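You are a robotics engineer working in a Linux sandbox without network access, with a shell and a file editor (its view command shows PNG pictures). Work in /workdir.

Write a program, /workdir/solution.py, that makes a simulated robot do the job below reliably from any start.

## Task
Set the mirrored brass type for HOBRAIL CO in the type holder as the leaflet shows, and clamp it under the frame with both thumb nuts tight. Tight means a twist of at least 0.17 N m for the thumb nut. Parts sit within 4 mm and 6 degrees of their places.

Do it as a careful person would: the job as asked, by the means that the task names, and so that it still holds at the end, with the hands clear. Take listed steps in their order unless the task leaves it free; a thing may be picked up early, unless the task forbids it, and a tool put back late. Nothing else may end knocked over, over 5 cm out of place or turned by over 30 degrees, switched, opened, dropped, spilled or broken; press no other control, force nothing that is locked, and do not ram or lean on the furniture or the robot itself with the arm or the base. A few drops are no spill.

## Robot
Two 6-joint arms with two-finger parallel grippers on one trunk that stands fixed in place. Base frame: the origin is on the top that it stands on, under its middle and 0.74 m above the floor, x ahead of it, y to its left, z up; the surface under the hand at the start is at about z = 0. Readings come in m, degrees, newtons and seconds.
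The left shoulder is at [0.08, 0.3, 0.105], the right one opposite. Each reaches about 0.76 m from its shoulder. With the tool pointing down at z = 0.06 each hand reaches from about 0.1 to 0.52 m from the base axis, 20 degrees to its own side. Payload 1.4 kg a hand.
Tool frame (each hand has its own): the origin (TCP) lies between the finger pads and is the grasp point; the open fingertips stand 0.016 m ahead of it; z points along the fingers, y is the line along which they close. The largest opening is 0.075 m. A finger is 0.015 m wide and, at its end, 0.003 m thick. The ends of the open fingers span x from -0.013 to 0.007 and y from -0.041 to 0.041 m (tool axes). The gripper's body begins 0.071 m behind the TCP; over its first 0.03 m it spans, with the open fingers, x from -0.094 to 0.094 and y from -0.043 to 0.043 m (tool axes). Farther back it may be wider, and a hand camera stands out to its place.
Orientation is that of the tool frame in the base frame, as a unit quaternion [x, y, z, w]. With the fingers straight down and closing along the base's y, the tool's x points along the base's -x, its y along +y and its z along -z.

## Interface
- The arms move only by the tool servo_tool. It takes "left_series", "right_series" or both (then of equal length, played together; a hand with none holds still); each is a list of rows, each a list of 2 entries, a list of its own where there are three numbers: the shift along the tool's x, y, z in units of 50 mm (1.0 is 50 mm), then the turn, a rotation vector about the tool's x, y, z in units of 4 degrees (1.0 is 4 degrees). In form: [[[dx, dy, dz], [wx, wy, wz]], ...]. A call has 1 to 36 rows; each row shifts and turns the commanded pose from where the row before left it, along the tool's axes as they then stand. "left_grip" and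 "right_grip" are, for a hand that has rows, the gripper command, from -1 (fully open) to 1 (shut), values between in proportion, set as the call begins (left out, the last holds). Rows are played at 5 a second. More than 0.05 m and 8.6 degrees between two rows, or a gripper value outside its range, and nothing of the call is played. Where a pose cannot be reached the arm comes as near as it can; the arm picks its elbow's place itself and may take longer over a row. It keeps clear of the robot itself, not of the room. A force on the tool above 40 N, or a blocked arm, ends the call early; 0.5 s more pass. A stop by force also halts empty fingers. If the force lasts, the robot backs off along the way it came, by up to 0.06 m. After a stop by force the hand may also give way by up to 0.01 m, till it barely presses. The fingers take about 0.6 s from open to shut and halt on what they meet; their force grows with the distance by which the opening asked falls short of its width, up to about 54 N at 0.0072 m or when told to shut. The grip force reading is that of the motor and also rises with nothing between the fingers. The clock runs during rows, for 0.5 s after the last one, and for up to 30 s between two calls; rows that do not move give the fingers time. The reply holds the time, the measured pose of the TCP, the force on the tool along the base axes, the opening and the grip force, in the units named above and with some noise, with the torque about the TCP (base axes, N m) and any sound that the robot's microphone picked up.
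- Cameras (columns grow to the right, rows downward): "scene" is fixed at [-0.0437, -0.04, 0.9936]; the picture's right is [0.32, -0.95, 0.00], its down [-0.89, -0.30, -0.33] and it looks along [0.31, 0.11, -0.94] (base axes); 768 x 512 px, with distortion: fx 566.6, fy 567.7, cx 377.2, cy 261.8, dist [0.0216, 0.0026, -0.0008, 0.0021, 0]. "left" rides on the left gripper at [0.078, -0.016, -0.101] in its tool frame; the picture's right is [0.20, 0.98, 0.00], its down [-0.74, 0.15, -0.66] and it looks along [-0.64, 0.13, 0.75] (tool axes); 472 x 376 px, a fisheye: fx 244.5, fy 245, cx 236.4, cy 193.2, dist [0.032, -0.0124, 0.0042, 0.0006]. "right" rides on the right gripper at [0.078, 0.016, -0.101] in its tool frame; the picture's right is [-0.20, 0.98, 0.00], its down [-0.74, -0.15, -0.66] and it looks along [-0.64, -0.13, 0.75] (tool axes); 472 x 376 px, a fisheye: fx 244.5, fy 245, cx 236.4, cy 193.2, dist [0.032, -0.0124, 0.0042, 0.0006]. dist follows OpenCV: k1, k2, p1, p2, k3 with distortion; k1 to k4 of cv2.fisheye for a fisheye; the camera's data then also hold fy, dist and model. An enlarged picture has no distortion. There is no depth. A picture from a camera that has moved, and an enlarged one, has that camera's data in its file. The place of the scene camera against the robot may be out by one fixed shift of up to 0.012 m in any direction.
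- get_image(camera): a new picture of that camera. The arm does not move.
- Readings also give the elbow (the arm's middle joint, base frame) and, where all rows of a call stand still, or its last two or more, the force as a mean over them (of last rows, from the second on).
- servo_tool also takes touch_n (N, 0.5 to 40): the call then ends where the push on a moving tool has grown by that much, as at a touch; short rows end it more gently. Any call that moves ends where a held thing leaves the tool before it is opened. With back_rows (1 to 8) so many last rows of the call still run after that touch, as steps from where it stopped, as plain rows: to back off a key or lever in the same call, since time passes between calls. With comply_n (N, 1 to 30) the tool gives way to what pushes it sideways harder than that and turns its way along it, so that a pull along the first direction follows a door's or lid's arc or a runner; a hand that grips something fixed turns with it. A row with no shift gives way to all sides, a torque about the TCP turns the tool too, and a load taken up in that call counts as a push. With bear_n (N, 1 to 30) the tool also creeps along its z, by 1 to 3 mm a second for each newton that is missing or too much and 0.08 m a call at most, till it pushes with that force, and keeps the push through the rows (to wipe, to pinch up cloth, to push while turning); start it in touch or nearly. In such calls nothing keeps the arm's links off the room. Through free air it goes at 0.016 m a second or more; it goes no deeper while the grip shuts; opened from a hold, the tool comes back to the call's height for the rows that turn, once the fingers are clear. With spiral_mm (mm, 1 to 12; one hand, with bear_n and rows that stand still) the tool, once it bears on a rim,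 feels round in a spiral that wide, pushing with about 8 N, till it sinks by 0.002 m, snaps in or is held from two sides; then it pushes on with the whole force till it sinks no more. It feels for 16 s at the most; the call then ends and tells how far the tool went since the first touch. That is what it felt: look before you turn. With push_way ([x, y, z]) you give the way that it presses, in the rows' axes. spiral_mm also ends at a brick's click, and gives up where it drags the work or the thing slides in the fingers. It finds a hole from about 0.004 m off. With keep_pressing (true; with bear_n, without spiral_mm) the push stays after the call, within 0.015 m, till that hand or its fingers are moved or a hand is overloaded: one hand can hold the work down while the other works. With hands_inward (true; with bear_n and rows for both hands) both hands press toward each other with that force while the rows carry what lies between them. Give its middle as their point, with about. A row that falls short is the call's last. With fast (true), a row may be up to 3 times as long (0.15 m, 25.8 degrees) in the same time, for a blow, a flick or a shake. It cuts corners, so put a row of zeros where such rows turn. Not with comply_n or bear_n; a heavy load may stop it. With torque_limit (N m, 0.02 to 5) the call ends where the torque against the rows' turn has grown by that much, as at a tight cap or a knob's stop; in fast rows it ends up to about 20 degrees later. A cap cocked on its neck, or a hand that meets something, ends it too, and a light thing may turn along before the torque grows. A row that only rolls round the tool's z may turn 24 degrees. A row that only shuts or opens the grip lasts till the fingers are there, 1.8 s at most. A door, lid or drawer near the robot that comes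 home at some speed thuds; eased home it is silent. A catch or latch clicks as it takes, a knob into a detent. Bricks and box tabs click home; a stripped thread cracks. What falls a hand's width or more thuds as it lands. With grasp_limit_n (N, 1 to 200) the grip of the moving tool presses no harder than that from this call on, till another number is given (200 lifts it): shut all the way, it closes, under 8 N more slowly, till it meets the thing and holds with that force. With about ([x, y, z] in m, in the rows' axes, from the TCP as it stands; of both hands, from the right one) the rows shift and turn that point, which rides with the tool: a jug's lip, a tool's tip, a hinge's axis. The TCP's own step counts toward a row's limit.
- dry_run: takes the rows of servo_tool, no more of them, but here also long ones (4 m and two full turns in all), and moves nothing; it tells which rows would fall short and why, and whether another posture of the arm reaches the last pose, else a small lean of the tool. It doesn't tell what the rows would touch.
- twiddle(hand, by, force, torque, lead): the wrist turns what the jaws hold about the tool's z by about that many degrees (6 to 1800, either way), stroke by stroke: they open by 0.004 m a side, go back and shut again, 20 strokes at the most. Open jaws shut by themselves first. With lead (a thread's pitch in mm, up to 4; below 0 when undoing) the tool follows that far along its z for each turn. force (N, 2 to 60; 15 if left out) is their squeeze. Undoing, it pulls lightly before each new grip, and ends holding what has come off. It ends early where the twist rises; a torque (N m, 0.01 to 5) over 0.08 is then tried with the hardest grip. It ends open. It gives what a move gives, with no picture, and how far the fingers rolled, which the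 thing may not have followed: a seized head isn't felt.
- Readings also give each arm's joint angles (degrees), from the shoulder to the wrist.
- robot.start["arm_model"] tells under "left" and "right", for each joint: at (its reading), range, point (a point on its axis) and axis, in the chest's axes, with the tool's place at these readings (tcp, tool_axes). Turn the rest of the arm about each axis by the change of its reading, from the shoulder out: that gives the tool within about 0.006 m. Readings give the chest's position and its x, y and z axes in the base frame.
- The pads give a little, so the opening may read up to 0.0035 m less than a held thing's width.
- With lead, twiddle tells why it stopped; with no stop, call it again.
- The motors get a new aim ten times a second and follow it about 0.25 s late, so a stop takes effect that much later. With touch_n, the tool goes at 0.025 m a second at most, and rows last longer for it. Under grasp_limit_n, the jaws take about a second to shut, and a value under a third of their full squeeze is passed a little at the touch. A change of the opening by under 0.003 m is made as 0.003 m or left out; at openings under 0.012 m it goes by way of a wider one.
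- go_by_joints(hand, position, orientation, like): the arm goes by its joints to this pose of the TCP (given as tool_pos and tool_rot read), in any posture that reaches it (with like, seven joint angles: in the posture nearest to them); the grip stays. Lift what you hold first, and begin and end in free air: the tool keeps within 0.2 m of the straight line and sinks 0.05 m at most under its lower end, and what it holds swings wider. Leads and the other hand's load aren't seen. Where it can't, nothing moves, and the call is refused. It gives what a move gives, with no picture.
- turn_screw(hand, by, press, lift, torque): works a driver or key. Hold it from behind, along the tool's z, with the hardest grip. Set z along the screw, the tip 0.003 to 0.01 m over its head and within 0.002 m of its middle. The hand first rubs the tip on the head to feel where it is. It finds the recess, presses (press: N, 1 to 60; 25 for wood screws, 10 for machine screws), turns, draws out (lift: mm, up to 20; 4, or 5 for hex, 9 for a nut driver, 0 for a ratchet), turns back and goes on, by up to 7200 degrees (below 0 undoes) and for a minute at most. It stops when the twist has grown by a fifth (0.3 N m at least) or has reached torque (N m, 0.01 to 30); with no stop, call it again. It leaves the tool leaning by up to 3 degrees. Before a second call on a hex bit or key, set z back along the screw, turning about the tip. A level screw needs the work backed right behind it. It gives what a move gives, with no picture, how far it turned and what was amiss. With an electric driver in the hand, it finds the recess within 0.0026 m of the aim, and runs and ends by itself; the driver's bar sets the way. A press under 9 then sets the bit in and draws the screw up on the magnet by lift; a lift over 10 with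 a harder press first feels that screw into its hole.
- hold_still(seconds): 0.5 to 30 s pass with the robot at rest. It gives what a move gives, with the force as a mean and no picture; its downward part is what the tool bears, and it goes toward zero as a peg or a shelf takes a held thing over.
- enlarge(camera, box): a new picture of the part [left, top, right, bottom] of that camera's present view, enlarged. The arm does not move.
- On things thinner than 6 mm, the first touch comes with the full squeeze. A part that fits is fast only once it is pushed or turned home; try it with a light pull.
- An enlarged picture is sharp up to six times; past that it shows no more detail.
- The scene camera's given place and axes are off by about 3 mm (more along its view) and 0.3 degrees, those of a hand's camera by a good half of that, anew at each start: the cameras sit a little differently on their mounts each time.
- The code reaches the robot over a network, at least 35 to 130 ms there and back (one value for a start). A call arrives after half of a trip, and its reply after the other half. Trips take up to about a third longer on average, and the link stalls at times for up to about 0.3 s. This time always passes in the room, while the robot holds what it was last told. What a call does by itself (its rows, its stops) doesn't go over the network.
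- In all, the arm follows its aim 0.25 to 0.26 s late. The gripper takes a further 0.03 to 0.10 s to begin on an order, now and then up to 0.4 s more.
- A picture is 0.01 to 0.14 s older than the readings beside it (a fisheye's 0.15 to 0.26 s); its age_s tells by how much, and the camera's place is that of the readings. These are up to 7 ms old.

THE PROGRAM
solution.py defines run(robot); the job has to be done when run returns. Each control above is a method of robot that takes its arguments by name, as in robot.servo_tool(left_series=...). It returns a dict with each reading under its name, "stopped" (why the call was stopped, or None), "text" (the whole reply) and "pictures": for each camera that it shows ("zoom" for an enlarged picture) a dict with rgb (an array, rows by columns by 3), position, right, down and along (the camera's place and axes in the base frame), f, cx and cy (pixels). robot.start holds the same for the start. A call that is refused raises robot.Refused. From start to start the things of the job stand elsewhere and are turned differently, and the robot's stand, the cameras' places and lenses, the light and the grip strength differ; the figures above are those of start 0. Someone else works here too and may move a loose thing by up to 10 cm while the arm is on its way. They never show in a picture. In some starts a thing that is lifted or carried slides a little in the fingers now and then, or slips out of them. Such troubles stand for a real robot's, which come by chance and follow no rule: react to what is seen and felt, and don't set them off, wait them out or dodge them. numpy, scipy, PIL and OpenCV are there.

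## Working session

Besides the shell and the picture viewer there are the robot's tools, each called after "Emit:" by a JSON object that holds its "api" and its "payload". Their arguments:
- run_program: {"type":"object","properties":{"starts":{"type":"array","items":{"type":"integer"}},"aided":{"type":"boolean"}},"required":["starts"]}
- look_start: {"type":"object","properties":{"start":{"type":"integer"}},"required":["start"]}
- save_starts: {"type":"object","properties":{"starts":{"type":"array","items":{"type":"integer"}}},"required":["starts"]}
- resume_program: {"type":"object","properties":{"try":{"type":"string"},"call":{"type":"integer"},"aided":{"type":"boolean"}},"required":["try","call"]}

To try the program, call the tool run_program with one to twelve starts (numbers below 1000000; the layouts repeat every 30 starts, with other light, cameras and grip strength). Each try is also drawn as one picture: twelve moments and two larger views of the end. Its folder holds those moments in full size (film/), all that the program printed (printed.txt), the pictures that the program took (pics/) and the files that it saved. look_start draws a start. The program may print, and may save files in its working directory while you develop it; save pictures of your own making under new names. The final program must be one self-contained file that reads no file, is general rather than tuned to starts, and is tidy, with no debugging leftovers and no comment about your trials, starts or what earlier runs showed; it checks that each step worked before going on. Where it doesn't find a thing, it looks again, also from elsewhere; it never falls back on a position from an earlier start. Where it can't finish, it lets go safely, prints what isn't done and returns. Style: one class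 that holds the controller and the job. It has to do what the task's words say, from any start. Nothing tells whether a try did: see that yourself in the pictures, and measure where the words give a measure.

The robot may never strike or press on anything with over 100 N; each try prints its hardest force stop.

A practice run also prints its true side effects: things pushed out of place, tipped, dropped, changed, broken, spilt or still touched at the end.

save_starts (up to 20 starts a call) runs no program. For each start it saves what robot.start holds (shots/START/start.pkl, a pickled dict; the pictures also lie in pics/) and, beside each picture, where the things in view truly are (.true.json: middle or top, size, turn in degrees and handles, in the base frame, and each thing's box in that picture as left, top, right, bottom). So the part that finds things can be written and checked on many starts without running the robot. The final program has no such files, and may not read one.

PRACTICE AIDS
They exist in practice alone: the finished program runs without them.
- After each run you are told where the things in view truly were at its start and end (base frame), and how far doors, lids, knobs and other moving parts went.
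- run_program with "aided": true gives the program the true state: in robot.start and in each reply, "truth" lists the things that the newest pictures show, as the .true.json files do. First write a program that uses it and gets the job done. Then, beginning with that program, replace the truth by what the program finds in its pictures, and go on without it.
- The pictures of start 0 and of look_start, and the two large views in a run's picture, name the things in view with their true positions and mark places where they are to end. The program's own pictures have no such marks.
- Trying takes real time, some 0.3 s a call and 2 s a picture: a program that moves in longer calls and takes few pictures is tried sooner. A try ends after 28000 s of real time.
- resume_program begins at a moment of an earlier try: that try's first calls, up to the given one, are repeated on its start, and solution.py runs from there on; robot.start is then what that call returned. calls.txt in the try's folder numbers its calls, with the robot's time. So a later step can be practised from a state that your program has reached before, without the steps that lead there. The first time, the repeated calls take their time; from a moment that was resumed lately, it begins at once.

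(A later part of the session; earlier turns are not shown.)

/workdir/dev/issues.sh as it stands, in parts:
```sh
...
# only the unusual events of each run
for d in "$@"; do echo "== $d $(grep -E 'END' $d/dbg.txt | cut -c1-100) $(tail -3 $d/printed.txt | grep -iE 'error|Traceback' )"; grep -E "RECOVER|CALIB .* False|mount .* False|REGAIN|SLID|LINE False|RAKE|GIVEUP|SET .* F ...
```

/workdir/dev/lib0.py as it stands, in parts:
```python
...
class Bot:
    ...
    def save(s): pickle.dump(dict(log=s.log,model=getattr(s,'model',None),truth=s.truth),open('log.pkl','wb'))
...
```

```bash
cd /workdir; cat src/b_arm.py src/d_find.py
```

```text
class TypeSetter:
    """Controls both arms and does the job."""

    def __init__(self, robot):
        self.robot = robot
        self.state = robot.start
        self.random = np.random.default_rng(0)
        self.arms = {hand: self.make_arm(hand) for hand in HANDS}
        self.scene = Record(lens=robot.start["pictures"]["scene"], errors=np.zeros(1), spread=np.eye(1) * 8.0 ** 2)
        self.shapes = {letter: block_shape(letter) for letter in WIDTHS}
        self.shapes.update(nut=nut_shape(), holder=holder_shape(), frame=frame_shape())
        self.holder, self.frame = self.make_part("holder"), self.make_part("frame")
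        self.blocks = [self.make_part(letter) for letter in LINE]
        self.nuts = [self.make_part("nut") for _ in range(2)]
        self.parts = [self.holder, self.frame] + self.blocks + self.nuts
        self.board, self.frame_home, self.walls, self.rests = None, None, [], []
        self.phantoms, self.vain_searches, self.deadline = [], 0, np.inf

    def make_part(self, name):
        """A part's record: pose is where it lies, trace where it was lost, seat its pose in the holder once it is set."""
        return Record(shape=self.shapes[name], pose=None, trace=None, raised=0.0, askew=False, seat=None, hand=None, turned=0.0)

    # ---- Kinematics ----

    def make_arm(self, hand):
        start = self.robot.start
        model, lens = start["arm_model"][hand], start["pictures"][hand]
        chest = pose(np.array(start["chest position"]) * 1000, orthonormal(start["chest axes"]))
        axes, points = np.array(model["axis"], float)[JOINTS] @ chest[:3, :3].T, carry(chest, np.array(model["point"])[JOINTS] * 1000)
        axes /= np.linalg.norm(axes, axis=1, keepdims=True)
        twists = np.zeros((6, 4, 4))
        twists[:, :3, :3], twists[:, :3, 3] = np.cross(np.eye(3), axes[:, None]), np.cross(points, axes)
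        return Record(zero=np.array(model["at"], float)[JOINTS], limits=np.array(model["range"], float)[JOINTS],
                      points=points, axes=axes, twists=twists, side=1 if hand == "left" else -1,
                      tool=chest @ pose(np.array(model["tcp"]) * 1000, orthonormal(model["tool_axes"])),
                      lens=lens, mount=inverse(self.reading(hand)) @ self.camera_pose(lens), mount_error=np.zeros(3),
                      errors=np.zeros(12), spread=np.diag(ARM_ERRORS ** 2),
                      load=None, grasp=None, aim=None, haven=self.reading(hand), holder_seen=None, misses=[])

    def reading(self, hand):
        return pose(np.array(self.state[hand + "_tool_pos"]) * 1000,
                    Rotation.from_quat(self.state[hand + "_tool_rot"]).as_matrix())

    def joints(self, hand):
        return np.array(self.state[hand + "_joint angles"], float)[JOINTS]

    def opening(self, hand):
        return self.state[hand + "_grip_width"] * 1000

    def chain(self, hand, joints):
        """The tool's pose at a set of joint angles, or at each of many, and each joint's axis and a point on it."""
        arm = self.arms[hand]
        angles = np.radians(joints - arm.zero)[..., None, None]
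        links = np.eye(4) + np.sin(angles) * arm.twists + (1 - np.cos(angles)) * (arm.twists @ arm.twists)
        for i in range(1, 6):
            links[..., i, :, :] = links[..., i - 1, :, :] @ links[..., i, :, :]
        axes, points = ((links[..., :3, :3] @ vectors[..., None])[..., 0] for vectors in (arm.axes, arm.points))
        return links[..., 5, :, :] @ arm.tool, axes, points + links[..., :3, 3]

    def forward(self, hand, joints):
        """The tool's pose at these joint angles and its change per degree of each."""
        matrix, axes, points = self.chain(hand, joints)
        shifts = np.radians(np.cross(axes, matrix[..., None, :3, 3] - points))
        return matrix, np.concatenate([shifts, axes], -1).swapaxes(-1, -2)

    def corrected(self, hand, joints):
        """The tool's true pose at these readings and its change with the arm's errors."""
        errors = self.arms[hand].errors
        load, actual = -self.forward(hand, joints)[1][..., 2, 1:4] / 5, joints + errors[:6]
        actual[..., 1:4] += load * errors[6:9]
        matrix, jacobian = self.forward(hand, actual)
        matrix[..., :3, 3] += errors[9:]
        sag = jacobian[..., 1:4] * load[..., None, :]
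        return matrix, np.concatenate([jacobian, sag, np.broadcast_to(np.eye(6, 3), sag.shape)], -1)

    def tool(self, hand):
        """The best estimate of the tool's true pose."""
        joints = self.joints(hand)
        return self.corrected(hand, joints)[0] @ inverse(self.forward(hand, joints)[0]) @ self.reading(hand)

    def first_guess(self, hand, target):
        arm = self.arms[hand]
        bearing = heading(target[..., :2, 3] - arm.points[0, :2])
        joints = np.array([0, 20, 85, 70, 90, 0]) + np.multiply.outer(bearing, [arm.axes[0, 2], 0, 0, 0, 0, 0])
        joints[..., 5] = wrapped(heading(-target[..., :3, 0]) - bearing) * self.chain(hand, joints)[1][..., 5, 2]
        return joints

    def solve(self, hand, target):
        """The joint readings for a true tool pose, or for each of many, and how far they keep from their limits."""
        joints, (low, high) = self.first_guess(hand, target), self.arms[hand].limits.T
        for _ in range(14):
            matrix, jacobian = self.corrected(hand, joints)
            error, jacobian = difference(target, matrix), jacobian[..., :6]
            reached = abs(error).max(-1) < 0.03
            if reached.all():
                break
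            back = jacobian.swapaxes(-1, -2)
            step = np.linalg.solve(back @ jacobian + 1e-3 * np.eye(6), back @ error[..., None])[..., 0]
            joints = joints + step / np.maximum(1, abs(step).max(-1, keepdims=True) / 30)
        slack = np.minimum(np.minimum(joints - low, high - joints).min(-1), self.base_room(hand, joints) + 5)
        return joints, np.where(reached, slack, -99)

    def closest(self, hand, target, margin):
        """The joint readings, a margin inside their limits, that bring the tool nearest to a true pose."""
        joints, slack = self.solve(hand, target)
        if slack > margin:
            return joints
        low, high = (self.arms[hand].limits + [margin, -margin]).T
        low[2] += 15
        joints = self.first_guess(hand, target).clip(low, high)
        for _ in range(12):
            matrix, jacobian = self.corrected(hand, joints)
            bounds = np.maximum(low - joints, -20) - 1e-6, np.minimum(high - joints, 20) + 1e-6
            joints = joints + lsq_linear(jacobian[:, :6], difference(target, matrix), bounds, method="bvls").x
        return joints

    def base_room(self, hand, joints):
        """How far the hand, at these joint readings, stays from what the robot allows near the arms' bases."""
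        arm = self.arms[hand]
        marks = np.array([[88, -16 * arm.side, -84, 1], [-19, 33, -63, 1], [-19, -33, -63, 1], [0, 0, 0, 1], [0, 0, -190, 1]])
        balls = marks @ self.chain(hand, joints)[0].swapaxes(-1, -2)
        own = np.hypot(np.linalg.norm(balls[..., :2] - arm.points[0, :2], axis=-1), np.maximum(0, balls[..., 2] - 110))
        other = np.linalg.norm(balls[..., :2] - arm.points[0, :2] * [1, -1], axis=-1)
        return np.minimum(own - [82, 113, 113, 0, 0], other - [110, 140, 140, 150, 150]).min(-1)

    def limbs(self, hand, joints):
        """An arm's bulk at these joint angles, as solids."""
        tool, _, (base, shoulder, elbow, wrist, _, _) = self.chain(hand, joints)
        knee = elbow + (elbow - shoulder) * 0.18
        ball = np.vstack([np.eye(3) * 48, np.eye(3) * -48, box_corners((-30,) * 3, (30,) * 3)])
        links = [solid(np.vstack([ball + start, ball + end])) for start, end in ((base, shoulder), (shoulder, knee), (knee, wrist))]
        return links + [solid(np.vstack([ball + wrist, carry(tool, np.vstack(hand_hulls(75) + [[90, 0, -100]]))]))]

    # ---- Motion ----

    def call(self, name, **arguments):
        try:
            reply = getattr(self.robot, name)(**arguments)
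        except self.robot.Refused as refusal:
            return {"stopped": str(refusal), "pictures": {}}
        if "t" in reply:
            self.state = reply
        return reply

    def rows(self, start, end, step):
        """Rows that lead from one pose to another in a straight line."""
        change = inverse(start) @ end
        shift, turn = change[:3, 3], turn_of(change)
        count = int(max(1, np.ceil(np.linalg.norm(shift) / step), np.ceil(np.linalg.norm(turn) / min(8, step))))
        return [[(rotation(turn * i / count).T @ shift / count / 50).tolist(), (turn / count / 4).tolist()]
                for i in range(count)]

    def play(self, hand, rows, **options):
        """Plays rows and tells whether they ran to their end."""
        for first in range(0, len(rows), 36):
            reply = self.call("servo_tool", **{hand + "_series": rows[first:first + 36]}, **options)
            if reply["stopped"] or "out of reach" in reply["text"]:
                return False
        return True

    def move(self, hand, *targets, step=15, settle=1, margin=2.5, onward=False, **options):
        """Moves the tool straight through true poses, from where it is or onward from its last aim."""
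        arm = self.arms[hand]
        here, way, rows = arm.aim if onward else self.reading(hand), [self.joints(hand)], []
        for target in targets:
            joints = self.closest(hand, target, margin)
            # A long roll is taken in stages, since the short way round may lead into the wrist's stop.
            way += list(np.linspace(way[-1], joints, int(abs(joints - way[-1])[5] / 120) + 2)[1:])
        for joints in way[1:]:
            arm.aim = self.forward(hand, joints)[0]
            rows += self.rows(here, arm.aim, step)
            here = arm.aim
        return self.play(hand, rows + [STILL] * settle, **options)

    def shift(self, hand, offset, **options):
        """Moves the tool by an offset along the base axes."""
        return self.move(hand, pose(offset) @ self.tool(hand), **options)

    def grip(self, hand, opening, **options):
        command = float(np.clip(1 - 2 * opening / 75, -1, 1))
        self.play(hand, [STILL] * 3, **{hand + "_grip": command}, **options)

    def swing_over(self, hand, target, height, margin):
        """Rises, swings over to a pose by the joints and comes down on it; tells whether it got there."""
        arm, stops = self.arms[hand], [at_least(height, matrix) for matrix in (self.tool(hand), target)]
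        spokes = [(stop[:3, 3] - arm.points[0]) * [1, 1, 0] for stop in stops]
        if max(heading(spoke) * arm.side for spoke in spokes) > 25:
            # Out at its side the arm swings drawn in, to keep off whatever stands beside the bench.
            stops[1:1] = [pose(spoke * (300 / np.linalg.norm(spoke) - 1)) @ stop
                          for stop, spoke in zip(stops, spokes) if np.linalg.norm(spoke) > 310]
        path = [self.closest(hand, stops[0], margin)]
        for stop in stops[1:]:
            joints = self.closest(hand, stop, margin)
            path += list(np.linspace(path[-1], joints, int(abs(joints - path[-1]).max() / 6) + 2)[1:])
        way = [at_least(height, self.corrected(hand, joints)[0]) for joints in path]
        return self.move(hand, *way, target, step=35, settle=2, margin=margin)

    def travel(self, hand, target, height=100):
        """Goes to a pose over the top, if it is barred then back and round by the front; tells whether it got there."""
        arm = self.arms[hand]
        for margin, stops in ((4, []), (8, []), (12, [arm.haven, self.parking(hand, 0)])):
            if all(self.swing_over(hand, stop, height, margin) for stop in stops + [target]):
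                arm.haven = at_least(height, target)
                return True
            if self.state["stopped"]:
                break
        return False

    def calibrate_arm(self, hand):
        """Learns an arm's errors from varied views of the holder and the frame, afresh if later views don't bear them out."""
        arm, marks = self.arms[hand], [part for part in (self.frame, self.holder) if part.seat is None and part.pose is not None]
        options = [(target, self.solve(hand, target)[0]) for part in marks for end in (-80, 0, 80)
                   for target in self.vantages(hand, carry(part.pose, [end, 0, 0]), (110, 130), 15)]
        visited, good, bad = [self.joints(hand)], 0, 0
        self.grip(hand, 30)
        while options and good < 8 and len(visited) < 25:
            if good == 0:
                arm.errors, arm.spread = np.zeros(12), np.diag(ARM_ERRORS ** 2)
            novelty = [min(np.linalg.norm((joints - other) * [2, 2, 2, 2, 2, 1]) for other in visited) for _, joints in options]
            target, joints = options.pop(np.argsort(novelty)[-1 if good else min(4 * len(visited) - 4, len(options) // 2)])
            visited.append(joints)
            self.travel(hand, target, 110)
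            for part in marks:
                view = self.shoot(hand, carry(part.pose, part.shape.corners * [1.1, 1.8, 1]))
                found = view and self.locate(view, part, part.pose, 1.5, 0.3)
                if found and found.share > 0.45 and found.score > (0.68 if good else 0.77) and found.strain < 6:
                    self.absorb(found)
                    good += 1
                elif found and found.share > 0.45 and good:
                    bad += 1
            if bad > good + 1:
                good, bad = 0, 0
        return good >= 4

    def calibrate(self):
        """Calibrates both hands' cameras and both arms; tells whether all of that worked."""
        results = []
        for hand in HANDS:
            self.make_way(hand)
            results += [self.calibrate_mount(hand), self.calibrate_arm(hand)]
        return all(results)

    def vantages(self, hand, point, heights, margin=6):
        """Tool poses from which the hand's camera has a clear view of a point."""
        for yaw, lean, height in itertools.product(range(-180, 180, 30), (0, 20), heights):
            target = pointing_down([0, 0, height], yaw, lean)
            eye = carry(target, self.arms[hand].mount[:3, 3])
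            ahead = (eye[2] - point[2]) * np.tan(np.radians(lean * 0.6 + 12))
            target[:2, 3] = point[:2] - eye[:2] - rotation([0, 0, yaw])[:2, 0] * ahead
            if self.feasible(hand, target, 40, margin):
                yield target

    def nearest(self, hand, targets):
        """One of the tool poses that take the least turning of the joints; None if there is none."""
        return min(targets, default=None,
                   key=lambda target: np.linalg.norm(self.solve(hand, target)[0] - self.joints(hand)) + 30 * self.random.random())

    # ---- The bench ----

    def parking(self, hand, bearing=60, radius=320):
        """A high tool pose at a bearing outward from the arm's base."""
        arm = self.arms[hand]
        place = arm.points[0] * [1, 1, 0] + rotation([0, 0, bearing * arm.side]) @ [radius, 0, 160]
< truncated lines 264-347 >
... the frame is the one with the bare board inside."""
        other = self.frame if part is self.holder else self.holder
        if other.pose is not None and other.seat is None and np.linalg.norm(other.pose[:2, 3] - found.pose[:2, 3]) < 40:
            return False
        view = found.view
        rival = self.fit(view, other.shape, found.pose, self.view_spread(view, found.pose, 5, 0.5) + np.diag([0, 0, 30, 0, 0, 0]),
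                         view.blockers, pose([0, 0, part.shape.plane - other.shape.plane]) @ found.pose)
        return other.seat is not None or rival is None or rival.score < found.score

    @staticmethod
    def levelled(where, height):
        """A long part's pose laid flat at a height, with its x axis toward the robot's left."""
        return pose([*where[:2, 3], height], [0, 0, heading(where[:3, 0]) % 180])

    def off_board(self, points):
        """How far points lie beyond the board's edge; negative on the board."""
        return (abs(carry(inverse(self.board), points)[..., :2]) - np.array(BOARD_SIZE) / 2).max(-1)

    def floors(self, point):
        """The heights that the surface at a point may have: the board's, the table's or, at the edge, either."""
        outside = self.off_board(point)
        return [BOARD_TOP] * int(outside < 12) + [0.0] * int(outside > -6)

    def surroundings(self):
        """The leaflet behind the board, the room well beyond its ends and the robot's own posts and base plates, as solids."""
        edge = -BOARD_SIZE[1] / 2 - 6
        leaflet = [(x, y, z) for x in (-600, 600) for y, z in ((edge, -20), (edge - 130, 300), (edge - 400, 300), (edge - 400, -20))]
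        beyond = box_corners((BOARD_SIZE[0] / 2 + 215, -600, -20), (1200, 600, 600))
        bases = [arm.points[0] * [1, 1, 0] for arm in self.arms.values()]
        posts = [np.vstack([circle(0, 42, z, 8) for z in (-20, 150)]) + base for base in bases + [np.zeros(3)]]
        plates = [box_corners((-36, -100, -20), (36, 100, 12)) + base for base in bases]
        room = [carry(self.board, corners) for corners in (leaflet, beyond, beyond * [-1, 1, 1])]
        return [solid(corners) for corners in room + posts + plates]

    def feasible(self, hand, target, opening, margin):
        """Whether the arm reaches a pose and keeps a margin to the surroundings there."""
        if self.solve(hand, target)[1] < 5:
            return False
        return clearance(carry(target, hand_points(opening)), self.walls).min() > margin

    # ---- Loose parts ----

    def judge(self, found):
        """Rates a fit from 0 to about 1, by its edges, its colour and its letter."""
        shape, view = found.shape, found.view
        merit = found.score + 0.08 * (shape.name == "nut")
        middle = shape.corners.mean(0)
        points = carry(found.pose, middle + (shape.points[found.shown] - middle) * 0.7)
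        colours = self.sample(view, self.project(view, points)[0][None])[0]
        golden = (colours[:, 0] - colours[:, 2] > 0.3).mean()
        if shape.glyph is not None and found.pose[2, 2] > 0.8:
            merit = 0.6 * merit + 0.45 * self.glyph_match(view, shape, found.pose, view.blockers)
        # Steel may mirror the wooden table, so a golden tint counts only a little against it.
        return merit - (max(0, 0.6 - golden) if shape.brass else 0.15 * golden)

    def explained(self, found):
        """The share of the picture's edges on and around a fitted part that its model accounts for."""
        shape, view, cell = found.shape, found.view, 3
        middle = carry(found.pose, shape.corners).mean(0)
        centre, scale = self.project(view, middle)[0], view.focal / np.linalg.norm(middle - view.pose[:3, 3]) / cell
        patch = self.sample(view, np.dstack(np.meshgrid(*[np.arange(-75, 76)] * 2)) * scale + centre)
        slopes = [cv2.Sobel(cv2.GaussianBlur(patch, (0, 0), 0.8), cv2.CV_32F, i, 1 - i) for i in (0, 1)]
        power = np.sqrt(sum((slope ** 2).mean(2) for slope in slopes)).clip(0.12, 0.5) - 0.12

        def cells(points):
            return np.int32((self.project(view, carry(found.pose, points))[0] - centre) / scale + 75.5)

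        area, lines = np.zeros((2, 151, 151), np.uint8)
        cv2.fillConvexPoly(area, cv2.convexHull(cells(shape.corners * 1.25 - shape.corners.mean(0) * 0.25)), 1)
        ends = [cells((shape.points + shape.runs * side)[found.shown]) for side in (-0.5, 0.5)]
        cv2.polylines(lines, np.stack(ends, 1), False, 1, 5)
        return (power * lines).sum() / ((power * (area | lines)).sum() + 1e-6)

    def identify(self, view, maps, centres, kinds, askew):
        """The part, out of (shape, way of lying) kinds, that best explains the edges near one of the centres."""
        trials = []
        for centre, (shape, rest) in itertools.product(centres, kinds):
            upright = rest[2, 2] > 0.99
            yaws = np.arange(0, (shape.period or 1) if upright else 360, 12 if askew else 7.5)
            for rank, (score, start) in enumerate(self.sweep(maps, shape, pose(centre) @ rest, yaws, 11)[:3]):
                if upright and shape.glyph is not None:
                    score = 0.8 * score + 0.15 * self.glyph_match(view, shape, start, [])
                trials.append((score - 0.04 * rank * (not upright), shape, start))
        trials.sort(key=lambda trial: -trial[0])
        fixed, fits = self.obstacles(*self.loose()), []
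        for score, shape, start in trials[:24 if askew else 8]:
            found = score > 0.2 and self.fit(view, shape, start, self.view_spread(view, start, 1.2, 4, askew), view.blockers + fixed)
            if found and found.share > 0.6 and clearance(carry(found.pose, shape.corners).mean(0)[None], fixed)[0] > 1:
                found.merit = self.judge(found)
                found.rating = found.merit + 0.5 * self.explained(found)
                fits.append(found)
        return max(fits, key=lambda found: found.rating + 0.06 * (found.pose[2, 2] > 0.8), default=None)

    def convincing(self, found, askew):
        """Whether a fit shows a real part. It takes more askew, off the board or where a hand met nothing; less after a vain search."""
        middle, eye = carry(found.pose, found.shape.corners).mean(0), found.view.pose[:3, 3]
        set_twins = self.obstacles(*[part for part in self.parts if part.seat is None or part.shape is not found.shape])
        if clearance(middle[None], self.walls)[0] < 6 or hidden(middle[None] * 1.4 - eye * 0.4, eye, set_twins)[0]:
            return False
        doubt = 0.1 * sum(np.linalg.norm((middle - place)[:2]) < 15 for place in self.phantoms) - 0.06 * min(2, self.vain_searches)
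        if found.view.camera == "scene":
            return found.merit > 0.56 + doubt
        return found.rating > (1.19 if askew else 1.03 if self.off_board(middle) < -5 else 1.11) + doubt

    def footings(self, eye, point, askew):
        """Where a part seen toward a point would be: its place on the floor, or its middle on whatever the sight meets."""
        ray = (point - eye) / (point[2] - eye[2])
        if askew:
            middles = eye + np.outer(np.arange(70, 8, -1) - eye[2], ray)
            room = np.minimum(clearance(middles, self.obstacles(*self.loose())), middles[:, 2] - BOARD_TOP * (self.off_board(middles) < 0))
            return [middles[np.argmax(room < 9.5)]]
        middles = [(eye + ray * (floor + 15 - eye[2]), floor) for floor in (BOARD_TOP, 0.0)]
        return [np.r_[middle[:2], floor] for middle, floor in middles if floor in self.floors(middle)]

    def spot(self, view, centre, radius, manner):
        """The small parts, not yet known, that a picture shows lying in a manner within a square around centre."""
        kinds, askew = self.kinds(manner), manner == "askew"
        if view is None or not kinds:
            return []
        maps = self.edge_maps(view, np.r_[centre[:2], BOARD_TOP + 22], radius + 45, 1.0)
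        fixtures = [carry(where, part.shape.corners) for part in (self.holder, self.frame) if (where := self.whereabouts(part)) is not None]
        for corners in view.hulls[:3] + ([] if askew else fixtures):
            self.blank(maps, corners, 2.5)
        for corners in self.rests:
            self.blank(maps, corners, 3.5 if askew else 9)
        sums = np.array([cv2.blur(layer, (24, 24)) for layer in maps.layers])
        busy = np.minimum(sums[:4], sums[4:]).max(0)
        ground, (rows, columns) = maps.points, np.indices(busy.shape)
        busy[busy < maximum_filter(busy, 9)] = 0
        busy[(abs(ground - centre)[..., :2] > radius).any(-1) | (carry(inverse(self.board), ground)[..., 1] < -BOARD_SIZE[1] / 2)] = 0

        def strike(shape, where, reach):
            column, row = self.cast(maps, carry(where, shape.corners).mean(0))
            busy[np.hypot(rows - row, columns - column) < reach] = 0

        for part in self.loose():
            if part.pose is not None:
                strike(part.shape, part.pose, 20)
        finds = []
        for _ in range(14):
            peak = np.unravel_index(busy.argmax(), busy.shape)
            if busy[peak] < 0.035:
                break
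            centres = [place for place in self.footings(maps.eye, ground[peak], askew)
                       if not hidden(place[None] + [0, 0, 15], maps.eye, view.blockers)[0]]
            found = self.identify(view, maps, centres, kinds, askew)
            busy[np.hypot(rows - peak[0], columns - peak[1]) < 15] = 0
            if found and self.convincing(found, askew):
                finds.append(found)
                strike(found.shape, found.pose, 24)
        return finds

    def loose(self):
        return [part for part in self.blocks + self.nuts if part.seat is None]

    def tiles(self, size, margin):
        """The middles of squares that cover the board, and the table around it by a margin."""
        low, high = np.array(BOARD_SIZE) / -2 - [margin, 0], np.array(BOARD_SIZE) / 2 + margin
        ranges = [np.linspace(a + size / 2, b - size / 2, int(np.ceil((b - a) / size))) for a, b in zip(low, high)]
        return carry(self.board, list(itertools.product(*ranges, [0])))

    def kinds(self, manner):
        """The (shape, way of lying) pairs to look for: all loose parts upright, missing ones flat, lost ones askew."""
        parts = [part for part in self.loose() if manner == "upright" or part.pose is None and (manner == "flat" or part.trace is not None)]
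        ways = {"upright": lambda shape: shape.rests[:1], "askew": tumbles,
                "flat": lambda shape: shape.rests[:len(shape.rests) - 2 * (shape.period == 180)]}[manner]
        return [(shape, way) for shape in {part.shape.name: part.shape for part in parts}.values() for way in ways(shape)]

    def clues(self):
        """Yields places worth a close look, each with whether a part may lie askew there."""
        unseen, tried = self.tiles(30, 110), []
        traces = [part.trace for part in self.loose() if part.pose is None and part.trace is not None]
        perches = [carry(part.pose, [x, 0, 0]) for part in (self.frame, self.holder) for x in (-90, 0, 90)
                   if traces and part.seat is None and part.pose is not None]
        perches.sort(key=lambda place: np.linalg.norm(place - traces[0]))

        def fresh(views, manner):
            finds = [found for view in views for found in self.spot(*view, manner)]
            places = [(found.merit < 0.68, carry(found.pose, found.shape.corners).mean(0)) for found in finds]
            for _, place in sorted(places, key=lambda entry: (entry[0], entry[1][1])):
                known = [carry(part.pose, part.shape.corners).mean(0) for part in self.loose() if part.pose is not None]
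                if all(np.linalg.norm((place - other)[:2]) > 22 for other in known + tried):
                    tried.append(place)
                    yield place, False

        yield from [(trace, False) for trace in traces]
        for attempt in range(3):
            shown = self.unveil(unseen + [0, 0, 12])
            views = [(self.shoot("scene", centre + box_corners((-115, -115, 0), (115, 115, 20))), centre, 108)
                     for centre in self.tiles(200, 110) if (abs(unseen[shown] - centre).max(1) < 100).any()]
            yield from fresh(views, "upright")
            if sum(part.pose is None for part in self.loose()) < 3:
                yield from fresh(views, "flat")
            if attempt == 0:
                yield from [(place, True) for place in traces + perches]
            unseen = unseen[~shown]
            if not len(unseen):
                break
        yield from [(place, True) for place in perches + sorted(self.tiles(130, 110), key=lambda centre: centre[1])]

    @staticmethod
    def nearer_first(point):
        return HANDS if point[1] > 0 else HANDS[::-1]

    def inspect(self, centre, askew):
        """Takes a look at a place, from as close by as a hand can, and notes the parts that show there."""
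        centre = np.r_[centre[:2], BOARD_TOP]
        inward = rotation([0, 0, heading(self.board[:3, 3] - centre)])[:, 0]
        for short, hand in itertools.product((0, 40, 80), self.nearer_first(centre)):
            target = self.nearest(hand, self.vantages(hand, centre + inward * short, (120,), 12))
            if target is not None and self.arms[hand].load is None:
                self.make_way(hand)
                self.grip(hand, 75)
                self.travel(hand, target, 120)
                return self.take_stock(hand, centre, 75, askew)

    def take_stock(self, hand, centre, radius, askew=False):
        """Gives the places of the new parts that this hand's camera shows around centre to parts of their kinds."""
        view = self.shoot(hand, centre + box_corners((-radius - 10, -radius - 10, 0), (radius + 10, radius + 10, 25)))
        for manner in ("upright", "flat", "askew")[:2 + askew]:
            for found in sorted(self.spot(view, centre, radius, manner), key=lambda found: -found.rating):
                twins = sorted((part for part in self.loose() if part.shape is found.shape), key=lambda part: part.pose is not None)
                if twins[0].pose is None or (len(twins) == 1 and manner == "upright" and found.merit > 0.85):
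                    twins[0].askew = manner == "askew"
                    twins[0].pose = self.settled(twins[0], found.pose)

    @staticmethod
    def lose(part, place=None):
        """Forgets a part's pose, but not the place to look for it first."""
        place = carry(part.pose, part.shape.corners).mean(0) if place is None else place
        part.pose, part.trace = None, np.r_[place[:2], BOARD_TOP]

    def search(self, *parts):
        """Looks for small parts until all are known; tells whether they are."""
        for place, askew in self.clues():
            self.inspect(place, askew)
            if all(part.pose is not None for part in parts):
                return True
        self.vain_searches += 1
        return False
```

```bash
cd /workdir; ls runs/071_start22 | head -30; ls runs/071_start22/pics | head; ls runs/070_start22 | head; ls shots | head -50
```

```text
calls.txt
dbg.txt
film
film.png
pics
printed.txt
snap104.pkl
snap138.pkl
snap176.pkl
snap249.pkl
snap294.pkl
snap329.pkl
snap368.pkl
snap406.pkl
solution.py
spot019.pkl
spot020.pkl
spot021.pkl
spot022.pkl
spot023.pkl
spot024.pkl
spot025.pkl
spot026.pkl
spot027.pkl
spot028.pkl
spot029.pkl
spot030.pkl
spot031.pkl
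spot032.pkl
spot033.pkl
000_left.json
000_left.png
000_right.json
000_right.png
000_scene.json
000_scene.png
005_zoom.json
005_zoom.png
009_zoom.json
009_zoom.png
calls.txt
film
film.png
pics
printed.txt
solution.py
0
1
10
100
101
102
103
104
105
106
107
108
109
11
12
13
14
15
16
17
18
19
2
3
30
31
32
33
34
35
36
37
38
39
4
40
41
42
43
44
45
46
47
48
49
5
6
60
61
62
```

```bash
cd /workdir; sed -n 1,100p src/d_find.py | sed -n 50,145p; python3 - <<'E'
from PIL import Image
a=Image.open('runs/071_start22/pics/000_scene.png').convert('RGB'); b=Image.open('runs/071_start52/pics/000_scene.png').convert('RGB')
im=Image.new('RGB',(768,512*1)); im.paste(a,(0,0)); im.save('/tmp/a.jpg',quality=85)
E
```

```text
    # ---- The bench ----

    def parking(self, hand, bearing=60, radius=320):
        """A high tool pose at a bearing outward from the arm's base."""
        arm = self.arms[hand]
        place = arm.points[0] * [1, 1, 0] + rotation([0, 0, bearing * arm.side]) @ [radius, 0, 160]
        return pointing_down(place, bearing * arm.side, 22)

    def park(self, hand, target=None):
        target = self.parking(hand) if target is None else target
        if np.linalg.norm(difference(target, self.tool(hand))[:3]) > 30:
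            self.travel(hand, target, 140)

    def make_way(self, hand):
        """Takes the other hand aside."""
        other = HANDS[1 - HANDS.index(hand)]
        place, side = self.tool(other)[:3, 3], self.arms[other].side
        if place[1] * side < 450 or place[2] < 130 or self.state[other + "_elbow"][1] * side < 0.285:
            self.park(other)

    def unveil(self, points):
        """Takes both arms to where they hide the fewest of the points from the scene camera; tells which then show."""
        eye, shown = self.camera_pose(self.scene.lens)[:3, 3], np.ones(len(points), bool)
        for hand in sorted(HANDS, key=lambda hand: abs(self.tool(hand)[1, 3])):
            stands = [*itertools.product((60, 85, 110, 40, 20, -20), (220, 320)), (60, 420), (85, 420)]
            options = [self.parking(hand, bearing, radius) for bearing, radius in stands]
            veils = [hidden(points, eye, self.limbs(hand, self.solve(hand, target)[0])) for target in options]
            best = int(np.argmin([veil.sum() for veil in veils]))
            self.park(hand, options[best])
            shown &= ~veils[best]
        return shown

    def find_board(self):
        """Finds the board in scene pictures that between them show all of the bench."""
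        shape, middle, views, layers = board_shape(), np.array([300.0, 0, BOARD_TOP]), [], 0
        unseen = np.array(list(itertools.product(range(130, 520, 30), range(-450, 550, 30), [BOARD_TOP])))
        while len(views) < 3 and len(unseen) > 8:
            unseen = unseen[~self.unveil(unseen)]
            views.append(self.shoot("scene", box_corners((60, -520, 0), (560, 620, 0))))
            maps = self.edge_maps(views[-1], middle, 750, 4)
            maps.layers = layers = np.maximum(layers, maps.layers * ~hidden(maps.points, maps.eye, views[-1].blockers))
        start = self.sweep(maps, shape, pose(middle), np.arange(70, 110, 0.7), 250)[0][1]
        fits = [self.fit(view, shape, start, self.view_spread(view, start, 6, 1), view.blockers) for view in views]
        best = max((found for found in fits if found and found.score > 0.3), key=lambda found: found.score * found.share, default=None)
        if best is not None:
            self.board = self.levelled(best.pose, BOARD_TOP)
        return best is not None

    def find_long(self, part):
        """Finds the holder or the frame through the scene camera, with the arms at one place after another."""
        grid = carry(self.board, list(itertools.product(range(-270, 271, 30), range(-120, 211, 30), [10])))
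```

View /tmp/a.jpg

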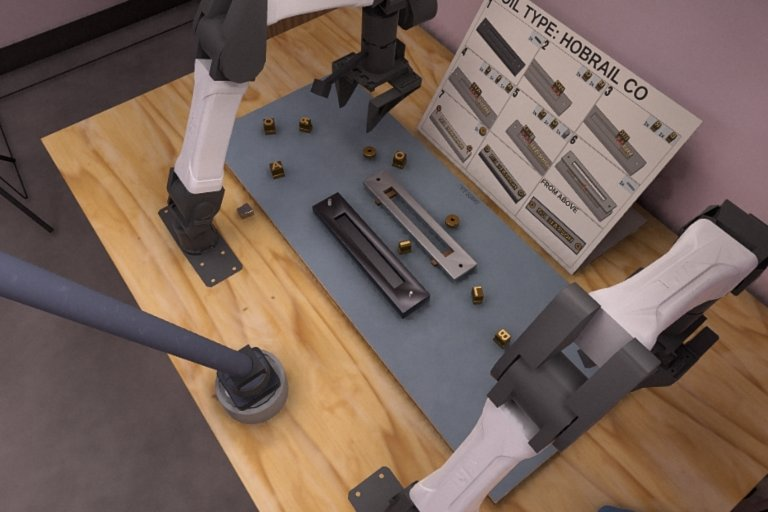

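```bash
cd /workdir; grep -n "" runs/071_start22/dbg.txt | grep -A70 "RAKE _ \[174" | sed -E 's/array\(//g; s/ +/ /g; s/\.([], ])/\1/g' | cut -c1-200 | head -90; cat dev/harness.py | head -150
```

```text
398:[569 t=961] RAKE _ [174 308 6]
399:[572 t=997] 193 locate left _ sc 0.87 sh 1.00 st 1.7 [0.2 1.9 2.2 0.2 0.7 0.2] err [19.73 8.48] yaw 2.3 tz 0.007 tilt 90
400:[577 t=1013] RAKE done True
401:[577 t=1013] SEARCH ['_']
402:[577 t=1013] inspect [164 410 12] False
403:[599 t=1023] spot 246 scene [('_', [148, 410], 0, 1.15)] flat
404:[599 t=1023] inspect [148 399 6] False
405:[602 t=1045] inspect [164 410 12] True
406:[605 t=1050] spot 254 left [('_', [142, 411], 0, 1.27)] askew
407:[605 t=1050] SEARCHED True 46s [('_', (142, 411, 0)), ('C', (294, -225, 1)), ('O', (299, 451, 1)), ('nut', (442, 66, 1)), ('nut', (419, 282, 1))]
408:[605 t=1050] PLAN _ [142 411 10] ('left', 1, [0.9 , 0 , 0.44]), ([240, -94, 18]), [-1, 0, 0]))) 30.0s
409:[608 t=1084] 194 locate left _ sc 0.95 sh 1.00 st 1.5 [ 0.7 -0.2 -6.6 2.9 1 -0.1] err [ 6.44 21.45] yaw 28.1 tz 0.007 tilt 90
410:[610 t=1086] 195 locate left _ sc 0.82 sh 1.00 st 1.1 [0.4 0.2 1.6 5.8 2.4 0.4] err [ 6.81 21.75] yaw 27.8 tz 0.007 tilt 90
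411:[612 t=1088] 196 locate left _ sc 0.82 sh 1.00 st 1.6 [-0.9 2.6 -2.9 7.3 2.7 -0.8] err [ 5.85 24.3 ] yaw 26.0 tz 0.007 tilt 90
412:[614 t=1089] 197 locate left _ sc 0.64 sh 1.00 st 2.7 [ 4.4 -8.5 1.7 2.3 2.1 -0.8] err [10.25 15.63] yaw 27.5 tz 0.007 tilt 90
413:[616 t=1093] GIVEUP left _ w 21.5
414:[618 t=1096] SEARCH ['_']
415:[618 t=1096] inspect [145 395 12] False
416:[640 t=1106] spot 263 scene [('_', [522, 88], 1, 0.79)] upright
417:[640 t=1106] inspect [522 88 11] False
418:[640 t=1106] END CUT
import sys,time,pickle,os; sys.path.insert(0,'/workdir/dev')
from main import *
import main
from PIL import Image
np.set_printoptions(precision=2,suppress=True,linewidth=170)
def overlay(s,found,name,rgb=None):
    v=found.view; im=(np.exp(v.image)-25).clip(0,255); im=(255*(im/255)**.7).astype(np.uint8)
    u,ok=s.project(v,carry(found.pose,found.shape.points[found.shown]))
    for x,y in u[ok]: im[int(round(y)),int(round(x))]=(255,0,0); im[int(round(y)),int(round(x))+1]=(255,0,0)
    cv2.putText(im,f'{found.shape.name} {found.score:.2f} sh{found.share:.2f} st{found.strain:.1f}',(4,14),0,.45,(0,255,0),1)
    if name: Image.fromarray(im).save(name+'.jpg',quality=88)
    return im
NAMES={**{c:f'letter {c.lower()} block' for c in 'HOBRAILC'},'_':'spacer block','nut':'thumb nut','holder':'type holder','frame':'clamp frame','board':'type board'}
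class Dev(TypeSetter):
    def __init__(s,robot):
        s.truth=s.truth0=robot.start.get('truth'); s.n=0; s.calls=0; s.lf=open('dbg.txt','w'); s.t0=time.time()
        super().__init__(robot)
    def log(s,*a): print(f'[{s.calls} t={s.state["t"]:.0f}]',*a,file=s.lf,flush=True)
    def call(s,name,**k):
        if time.time()-s.t0>s.cut: s.log('END CUT'); raise SystemExit
        r=super().call(name,**k); s.calls+=1
        if r.get('stopped'): s.log('STOP',name,r['stopped'][:200])
        if 'out of reach' in r.get('text',''): s.log('REACH',[l for l in r['text'].split('\n') if 'out of reach' in l][0][-110:])
        if r.get('truth'): s.truth=r['truth']
        if name=='twiddle': s.log('NUT twiddle',k['torque'],[l for l in r['text'].split('\n') if 'rolled' in l or 'strokes' in l],tn(s))
        s.last=r
        return r
    def true(s,name,where):
        c=[t for t in s.truth or [] if t['name']==NAMES[name]]
        if not c: return ''
        t=min(c,key=lambda t:np.linalg.norm(np.array(t['centre'][:2])*1000-where[:2,3]))
        return f"err {where[:2,3]-np.array(t['centre'][:2])*1000} yaw {(heading(where[:3,0])-t['yaw']+90)%180-90:.1f} tz {t['centre'][2]} tilt {t.get('tilt')}"
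    def show(s,tag,f):
        s.n+=1
        if f is None: s.log(s.n,tag,None); return
        overlay(s,f,f'v{s.n:03d}')
        v=f.view; pickle.dump(dict(png=cv2.imencode('.jpg',(np.exp(v.image)-24.5).clip(0,255).astype(np.uint8),[1,97])[1],view={k:x for k,x in vars(v).items() if k not in('image','device')},fit={k:x for k,x in vars(f).items() if k!='view'},truth=s.truth,tag=tag,state={k:x for k,x in s.state.items() if k not in('truth','text','pictures','arm_model')}),open(f'v{s.n:03d}.pkl','wb'))
        s.log(s.n,tag,f.view.camera,f.shape.name,f'sc {f.score:.2f} sh {f.share:.2f} st {f.strain:.1f}',difference(f.pose,f.guess).round(1),s.true(f.shape.name,f.pose) if f.shape.name in NAMES else '')
    def locate(s,view,part,*a,**k):
        f=super().locate(view,part,*a,**k); s.show('locate',f); return f
    def check_load(s,hand,view=None):
        keep,g0=s.keep,s.arms[hand].grasp; s.keep=view is None; ok=super().check_load(hand,view); s.keep=keep
        if view is not None:
            if g0 is not s.arms[hand].grasp: s.log('SLID',difference(inverse(s.arms[hand].grasp),inverse(g0)).round(1))
            return ok
        g=inverse(s.arms[hand].grasp); s.log('   load',ok,'w',round(s.opening(hand),1),'F',s.state[hand+'_finger_force'],'in tool',g[:3,3],turn_of(g@inverse(pose(turn=np.round(g[:3,:3])))) if abs(g[2,2])>.9 else '')
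        return ok
    keep=False; cut=1e9
    def twist(s,*a,**k):
        r=super().twist(*a,**k); s.log('  twist',round(r),k,tn(s)); return r
    def start_nut(s,*a):
        r=super().start_nut(*a); s.log('NUT start',r,tn(s)); return r
    def true_rel(s,name,where):
        H=[t for t in s.truth or [] if 'holder' in t['name']]; c=[t for t in s.truth or [] if t['name']==NAMES[name]]
        if not H or not c: return ''
        t=min(c,key=lambda t:np.linalg.norm(np.array(t['centre'][:2])*1000-where[:2,3]))
        Hp=pose([*np.array(H[0]['centre'][:2])*1000,12],[0,0,H[0]['yaw']%180]); p=carry(inverse(Hp),np.array(t['centre'])*1000)
        return f"TRUE {p-[0,0,t['size'][2]*0+{'_':11.6,'nut':7.5,'frame':4}.get(name,12.5)]} tilt {t.get('tilt')}"
    def note(s,h,H,tag):
        if H is None: s.log('  ',tag,'no holder'); return
        B=s.held_in(h,H); t=turn_of(B@pose(turn=[0,0,180*(B[0,0]<0)]))
        s.log('  ',tag,'at',B[:3,3].round(1),t.round(1),'F',s.state[h+'_force'],s.true_rel(s.arms[h].load.shape.name,H@B))
    def see_holder(s,h,*a,**k):
        s.keep=True; r=super().see_holder(h,*a,**k); s.keep=False
        if s.arms[h].load is not None: s.note(h,r and r.pose,'')
        return r
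    def fit(s,*a,**k):
        f=super().fit(*a,**k); s.nfit=getattr(s,'nfit',0)+1
        if s.keep: s.show('fit',f)
        return f
    def best_fit(s,*a,**k):
        keep,s.keep,s.nfit=s.keep,False,0; f=super().best_fit(*a,**k); s.keep=keep
        if keep: s.show(f'fit x{s.nfit}',f)
        return f
    def plan(s,part,seat):
        t=time.time(); r=super().plan(part,seat)
        s.log('PLAN',part.shape.name,part.pose[:3,3].round(),r and (r.hand,r.grasp.axis,r.grasp.pose[:3,2].round(2),r.stop if r.stop is None else (r.stop[:3,3].round(),r.stop[2,:3].round(1))),f'{time.time()-t:.1f}s'); return r
    def search(s,*parts):
        t=time.time(); s.log('SEARCH',[p.shape.name for p in parts]); r=super().search(*parts)
        s.log('SEARCHED',r,f'{time.time()-t:.0f}s',[(p.shape.name,None if p.pose is None else (*p.pose[:2,3].round().astype(int).tolist(),round(p.pose[2,2]))) for p in s.loose()]); return r
    def spot(s,view,*a):
        s.nv=getattr(s,'nv',0)+1
        if view is not None and s.nv<400 and view.camera!='scene': s.snapshot(f'spot{s.nv:03d}.pkl',sv=Record(**{**vars(view),'image':view.image.astype(np.float16)}),sa=a)
        r=super().spot(view,*a)
        if r: s.log('  spot',s.nv,view.camera,[(f.shape.name,f.pose[:2,3].round().astype(int).tolist(),round(f.pose[2,2]),round(float(f.rating),2)) for f in r],a[-1])
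        return r
    def give_up(s,h,part,*a):
        s.log('GIVEUP',h,part.shape.name,'w',round(s.opening(h),1)); return super().give_up(h,part,*a)
    def draw_out(s,p):
        r=super().draw_out(p); s.log('RAKE drawn out',r); return r
    def set_block(s,h,b,a):
        r=super().set_block(h,b,a); s.log('SET',b.shape.name,h,r); return r
    def measure_line(s,h):
        ok=super().measure_line(h); r=[b for b in s.blocks if b.seat is not None]; x=-87.2; o=[]
        for b in s.blocks:
            w=b.shape.width
            if any(b is q for q in r):
                t=s.true_rel(b.shape.name,s.holder.pose@b.seat)
                o.append(f'{b.shape.name} {b.seat[0,3]-x-w/2:.1f},{b.seat[1,3]:.1f}'+(f'({float(t[6:].split()[0].rstrip("]"))-x-w/2:.1f})' if t and t[6]!=' ' else f'({float(t[6:].split()[0])-x-w/2:.1f})' if t else ''))
            x+=w
        s.log('LINE',ok,' '.join(o)); return ok
    def calibrate_mount(s,h):
        s.keep=True; r=super().calibrate_mount(h); s.keep=False; s.log('mount',h,r,s.arms[h].mount_error); return r
    def calibrate_arm(s,h):
        r=super().calibrate_arm(h); s.log('CALIB',h,r); return r
    def add_block(s,b):
        s.snapshot(f'snap{s.calls}.pkl'); return super().add_block(b)
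    def add_frame(s):
        s.snapshot(f'snap{s.calls}.pkl'); r=super().add_frame(); s.log('FRAME',r); return r
    def add_nut(s,*a):
        s.snapshot(f'snap{s.calls}.pkl'); r=super().add_nut(*a); s.log('NUT',r,tn(s)); return r
    def draw_holder(s):
        s.snapshot(f'snap{s.calls}.pkl'); a=s.holder.pose; super().draw_holder(); s.log('DRAW',difference(s.holder.pose,a))
    def recover(s):
        s.log('RECOVER'); return super().recover()
    def regain(s,h):
        r=super().regain(h); s.log('REGAIN',bool(r)); return r
    def inspect(s,c,a):
        s.log('  inspect',c.round(),a); return super().inspect(c,a)
    def find_long(s,p):
        r=super().find_long(p); s.log('LONG',p.shape.name,r,r and p.pose[:3,3].round()); return r
    def snapshot(s,name,**k):
        d={a:b for a,b in s.__dict__.items() if a not in('robot','lf','last')}; d['state']={a:b for a,b in s.state.items() if a!='pictures'}; d.update(k); pickle.dump(d,open(name,'wb'))
def restore(name,robot=None):
    s=Dev.__new__(Dev); s.__dict__.update(pickle.load(open(name,'rb'))); s.lf=open('dbg.txt','w') if robot else sys.stdout
    if robot: s.robot=robot; s.state=robot.start if 't' in robot.start else s.state
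    return s
def from_truth(s):
    off=s.holder.pose[:2,3]-np.array([t for t in s.truth if 'holder' in t['name']][0]['centre'][:2])*1000
    pool=list(s.truth0)
    for p in s.blocks+s.nuts:
        c=[t for t in pool if t['name']==NAMES[p.shape.name]]
        if c: pool.remove(c[0]); p.pose=pose([*(np.array(c[0]['centre'][:2])*1000+off),12],[0,0,c[0]['yaw']])
def refresh(s):
    """Gives an old snapshot the present shapes."""
    s.shapes={l:block_shape(l) for l in WIDTHS}; s.shapes.update(nut=nut_shape(),holder=holder_shape(),frame=frame_shape())
    for p in s.parts:
        p.shape=s.shapes[p.shape.name]
        for k,v in vars(s.make_part('nut')).items():
            if not hasattr(p,k): setattr(p,k,v)
    for a in s.arms.values():
        a.holder_seen=getattr(a,'holder_seen',None); a.misses=getattr(a,'misses',[])
        a.twists=np.zeros((6,4,4)); a.twists[:,:3,:3],a.twists[:,:3,3]=np.cross(np.eye(3),a.axes[:,None]),np.cross(a.points,a.axes)
    s.rests=[carry(s.frame_home,box_corners((x-5,-30,-8),(x+5,30,0))) for x in (-82,82)]; s.walls=s.surroundings()+[solid(r) for r in s.rests]; s.phantoms=getattr(s,'phantoms',[]); s.vain_searches=getattr(s,'vain_searches',0); s.deadline=np.inf
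    for h,a in s.arms.items(): a.haven=getattr(a,'haven',s.parking(h,0))
    return s
def tn(s,name='nut'):
    H=[t for t in s.truth if 'holder' in t['name']]
    if not H: return 'no holder'
    Hp=pose([*np.array(H[0]['centre'][:2])*1000,12],[0,0,H[0]['yaw']%180])
```

```bash
cd /workdir; cat dev/one.py; cat dev/snaps.txt; python3 - <<'E'
from PIL import Image
ims=[Image.open(f'runs/071_start22/v{n}.jpg').convert('RGB') for n in (193,194,195,196,197)]
print([i.size for i in ims])
W=330
ims=[i.resize((W,int(i.height*W/i.width))) for i in ims]
H=max(i.height for i in ims)
im=Image.new('RGB',(W*3,H*2))
for k,i in enumerate(ims): im.paste(i,((k%3)*W,(k//3)*H))
im.save('/tmp/a.jpg',quality=85)
E
sed -n 600,620p runs/071_start22/calls.txt | cut -c1-200
```

```text
import sys,glob; sys.path.insert(0,'/workdir/dev')
from harness import *
SNAPS=[l.strip() for l in open('/workdir/dev/snaps.txt') if l.strip()]
def pick_snap(robot):
    best=min(SNAPS,key=lambda f:abs(pickle.load(open('/workdir/runs/'+f,'rb'))['state']['t']-robot.start['t']))
    s=refresh(restore('/workdir/runs/'+best,robot)); s.log('SNAP',best); return s
class Cut(BaseException): pass
def run(robot):
    try: go(robot)
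    except Cut: print('CUT')
def go(robot):
    s=pick_snap(robot); t0=time.time(); call=s.call
    def limited(*a,**k):
        if time.time()-t0>600: raise Cut()
        return call(*a,**k)
    Dev.call=lambda self,*a,**k: limited(*a,**k)
    todo=[b for b in s.blocks if b.seat is None]
    if todo: print(s.add_block(todo[0]))
    elif s.frame.seat is None: print(s.add_frame())
    else: print([s.add_nut(n,x) for n,x in zip(s.nuts,(-STUD_X,STUD_X)) if n.seat is None])
063_start64/snap106.pkl
1
[(472, 472), (472, 472), (472, 472), (472, 472), (472, 472)]
600 1041.8 s servo_tool
601 1045.3 s servo_tool
602 1045.4 s enlarge
603 1048.0 s servo_tool
604 1049.6 s servo_tool
605 1049.7 s enlarge
606 1082.2 s servo_tool
607 1084.4 s servo_tool
608 1084.5 s enlarge
609 1086.5 s servo_tool
610 1086.6 s enlarge
611 1088.0 s servo_tool
612 1088.2 s enlarge
613 1089.4 s servo_tool
614 1089.5 s enlarge
615 1091.6 s servo_tool
616 1092.7 s servo_tool
617 1094.1 s servo_tool
618 1095.7 s servo_tool
619 1097.4 s servo_tool
620 1100.7 s servo_tool
```

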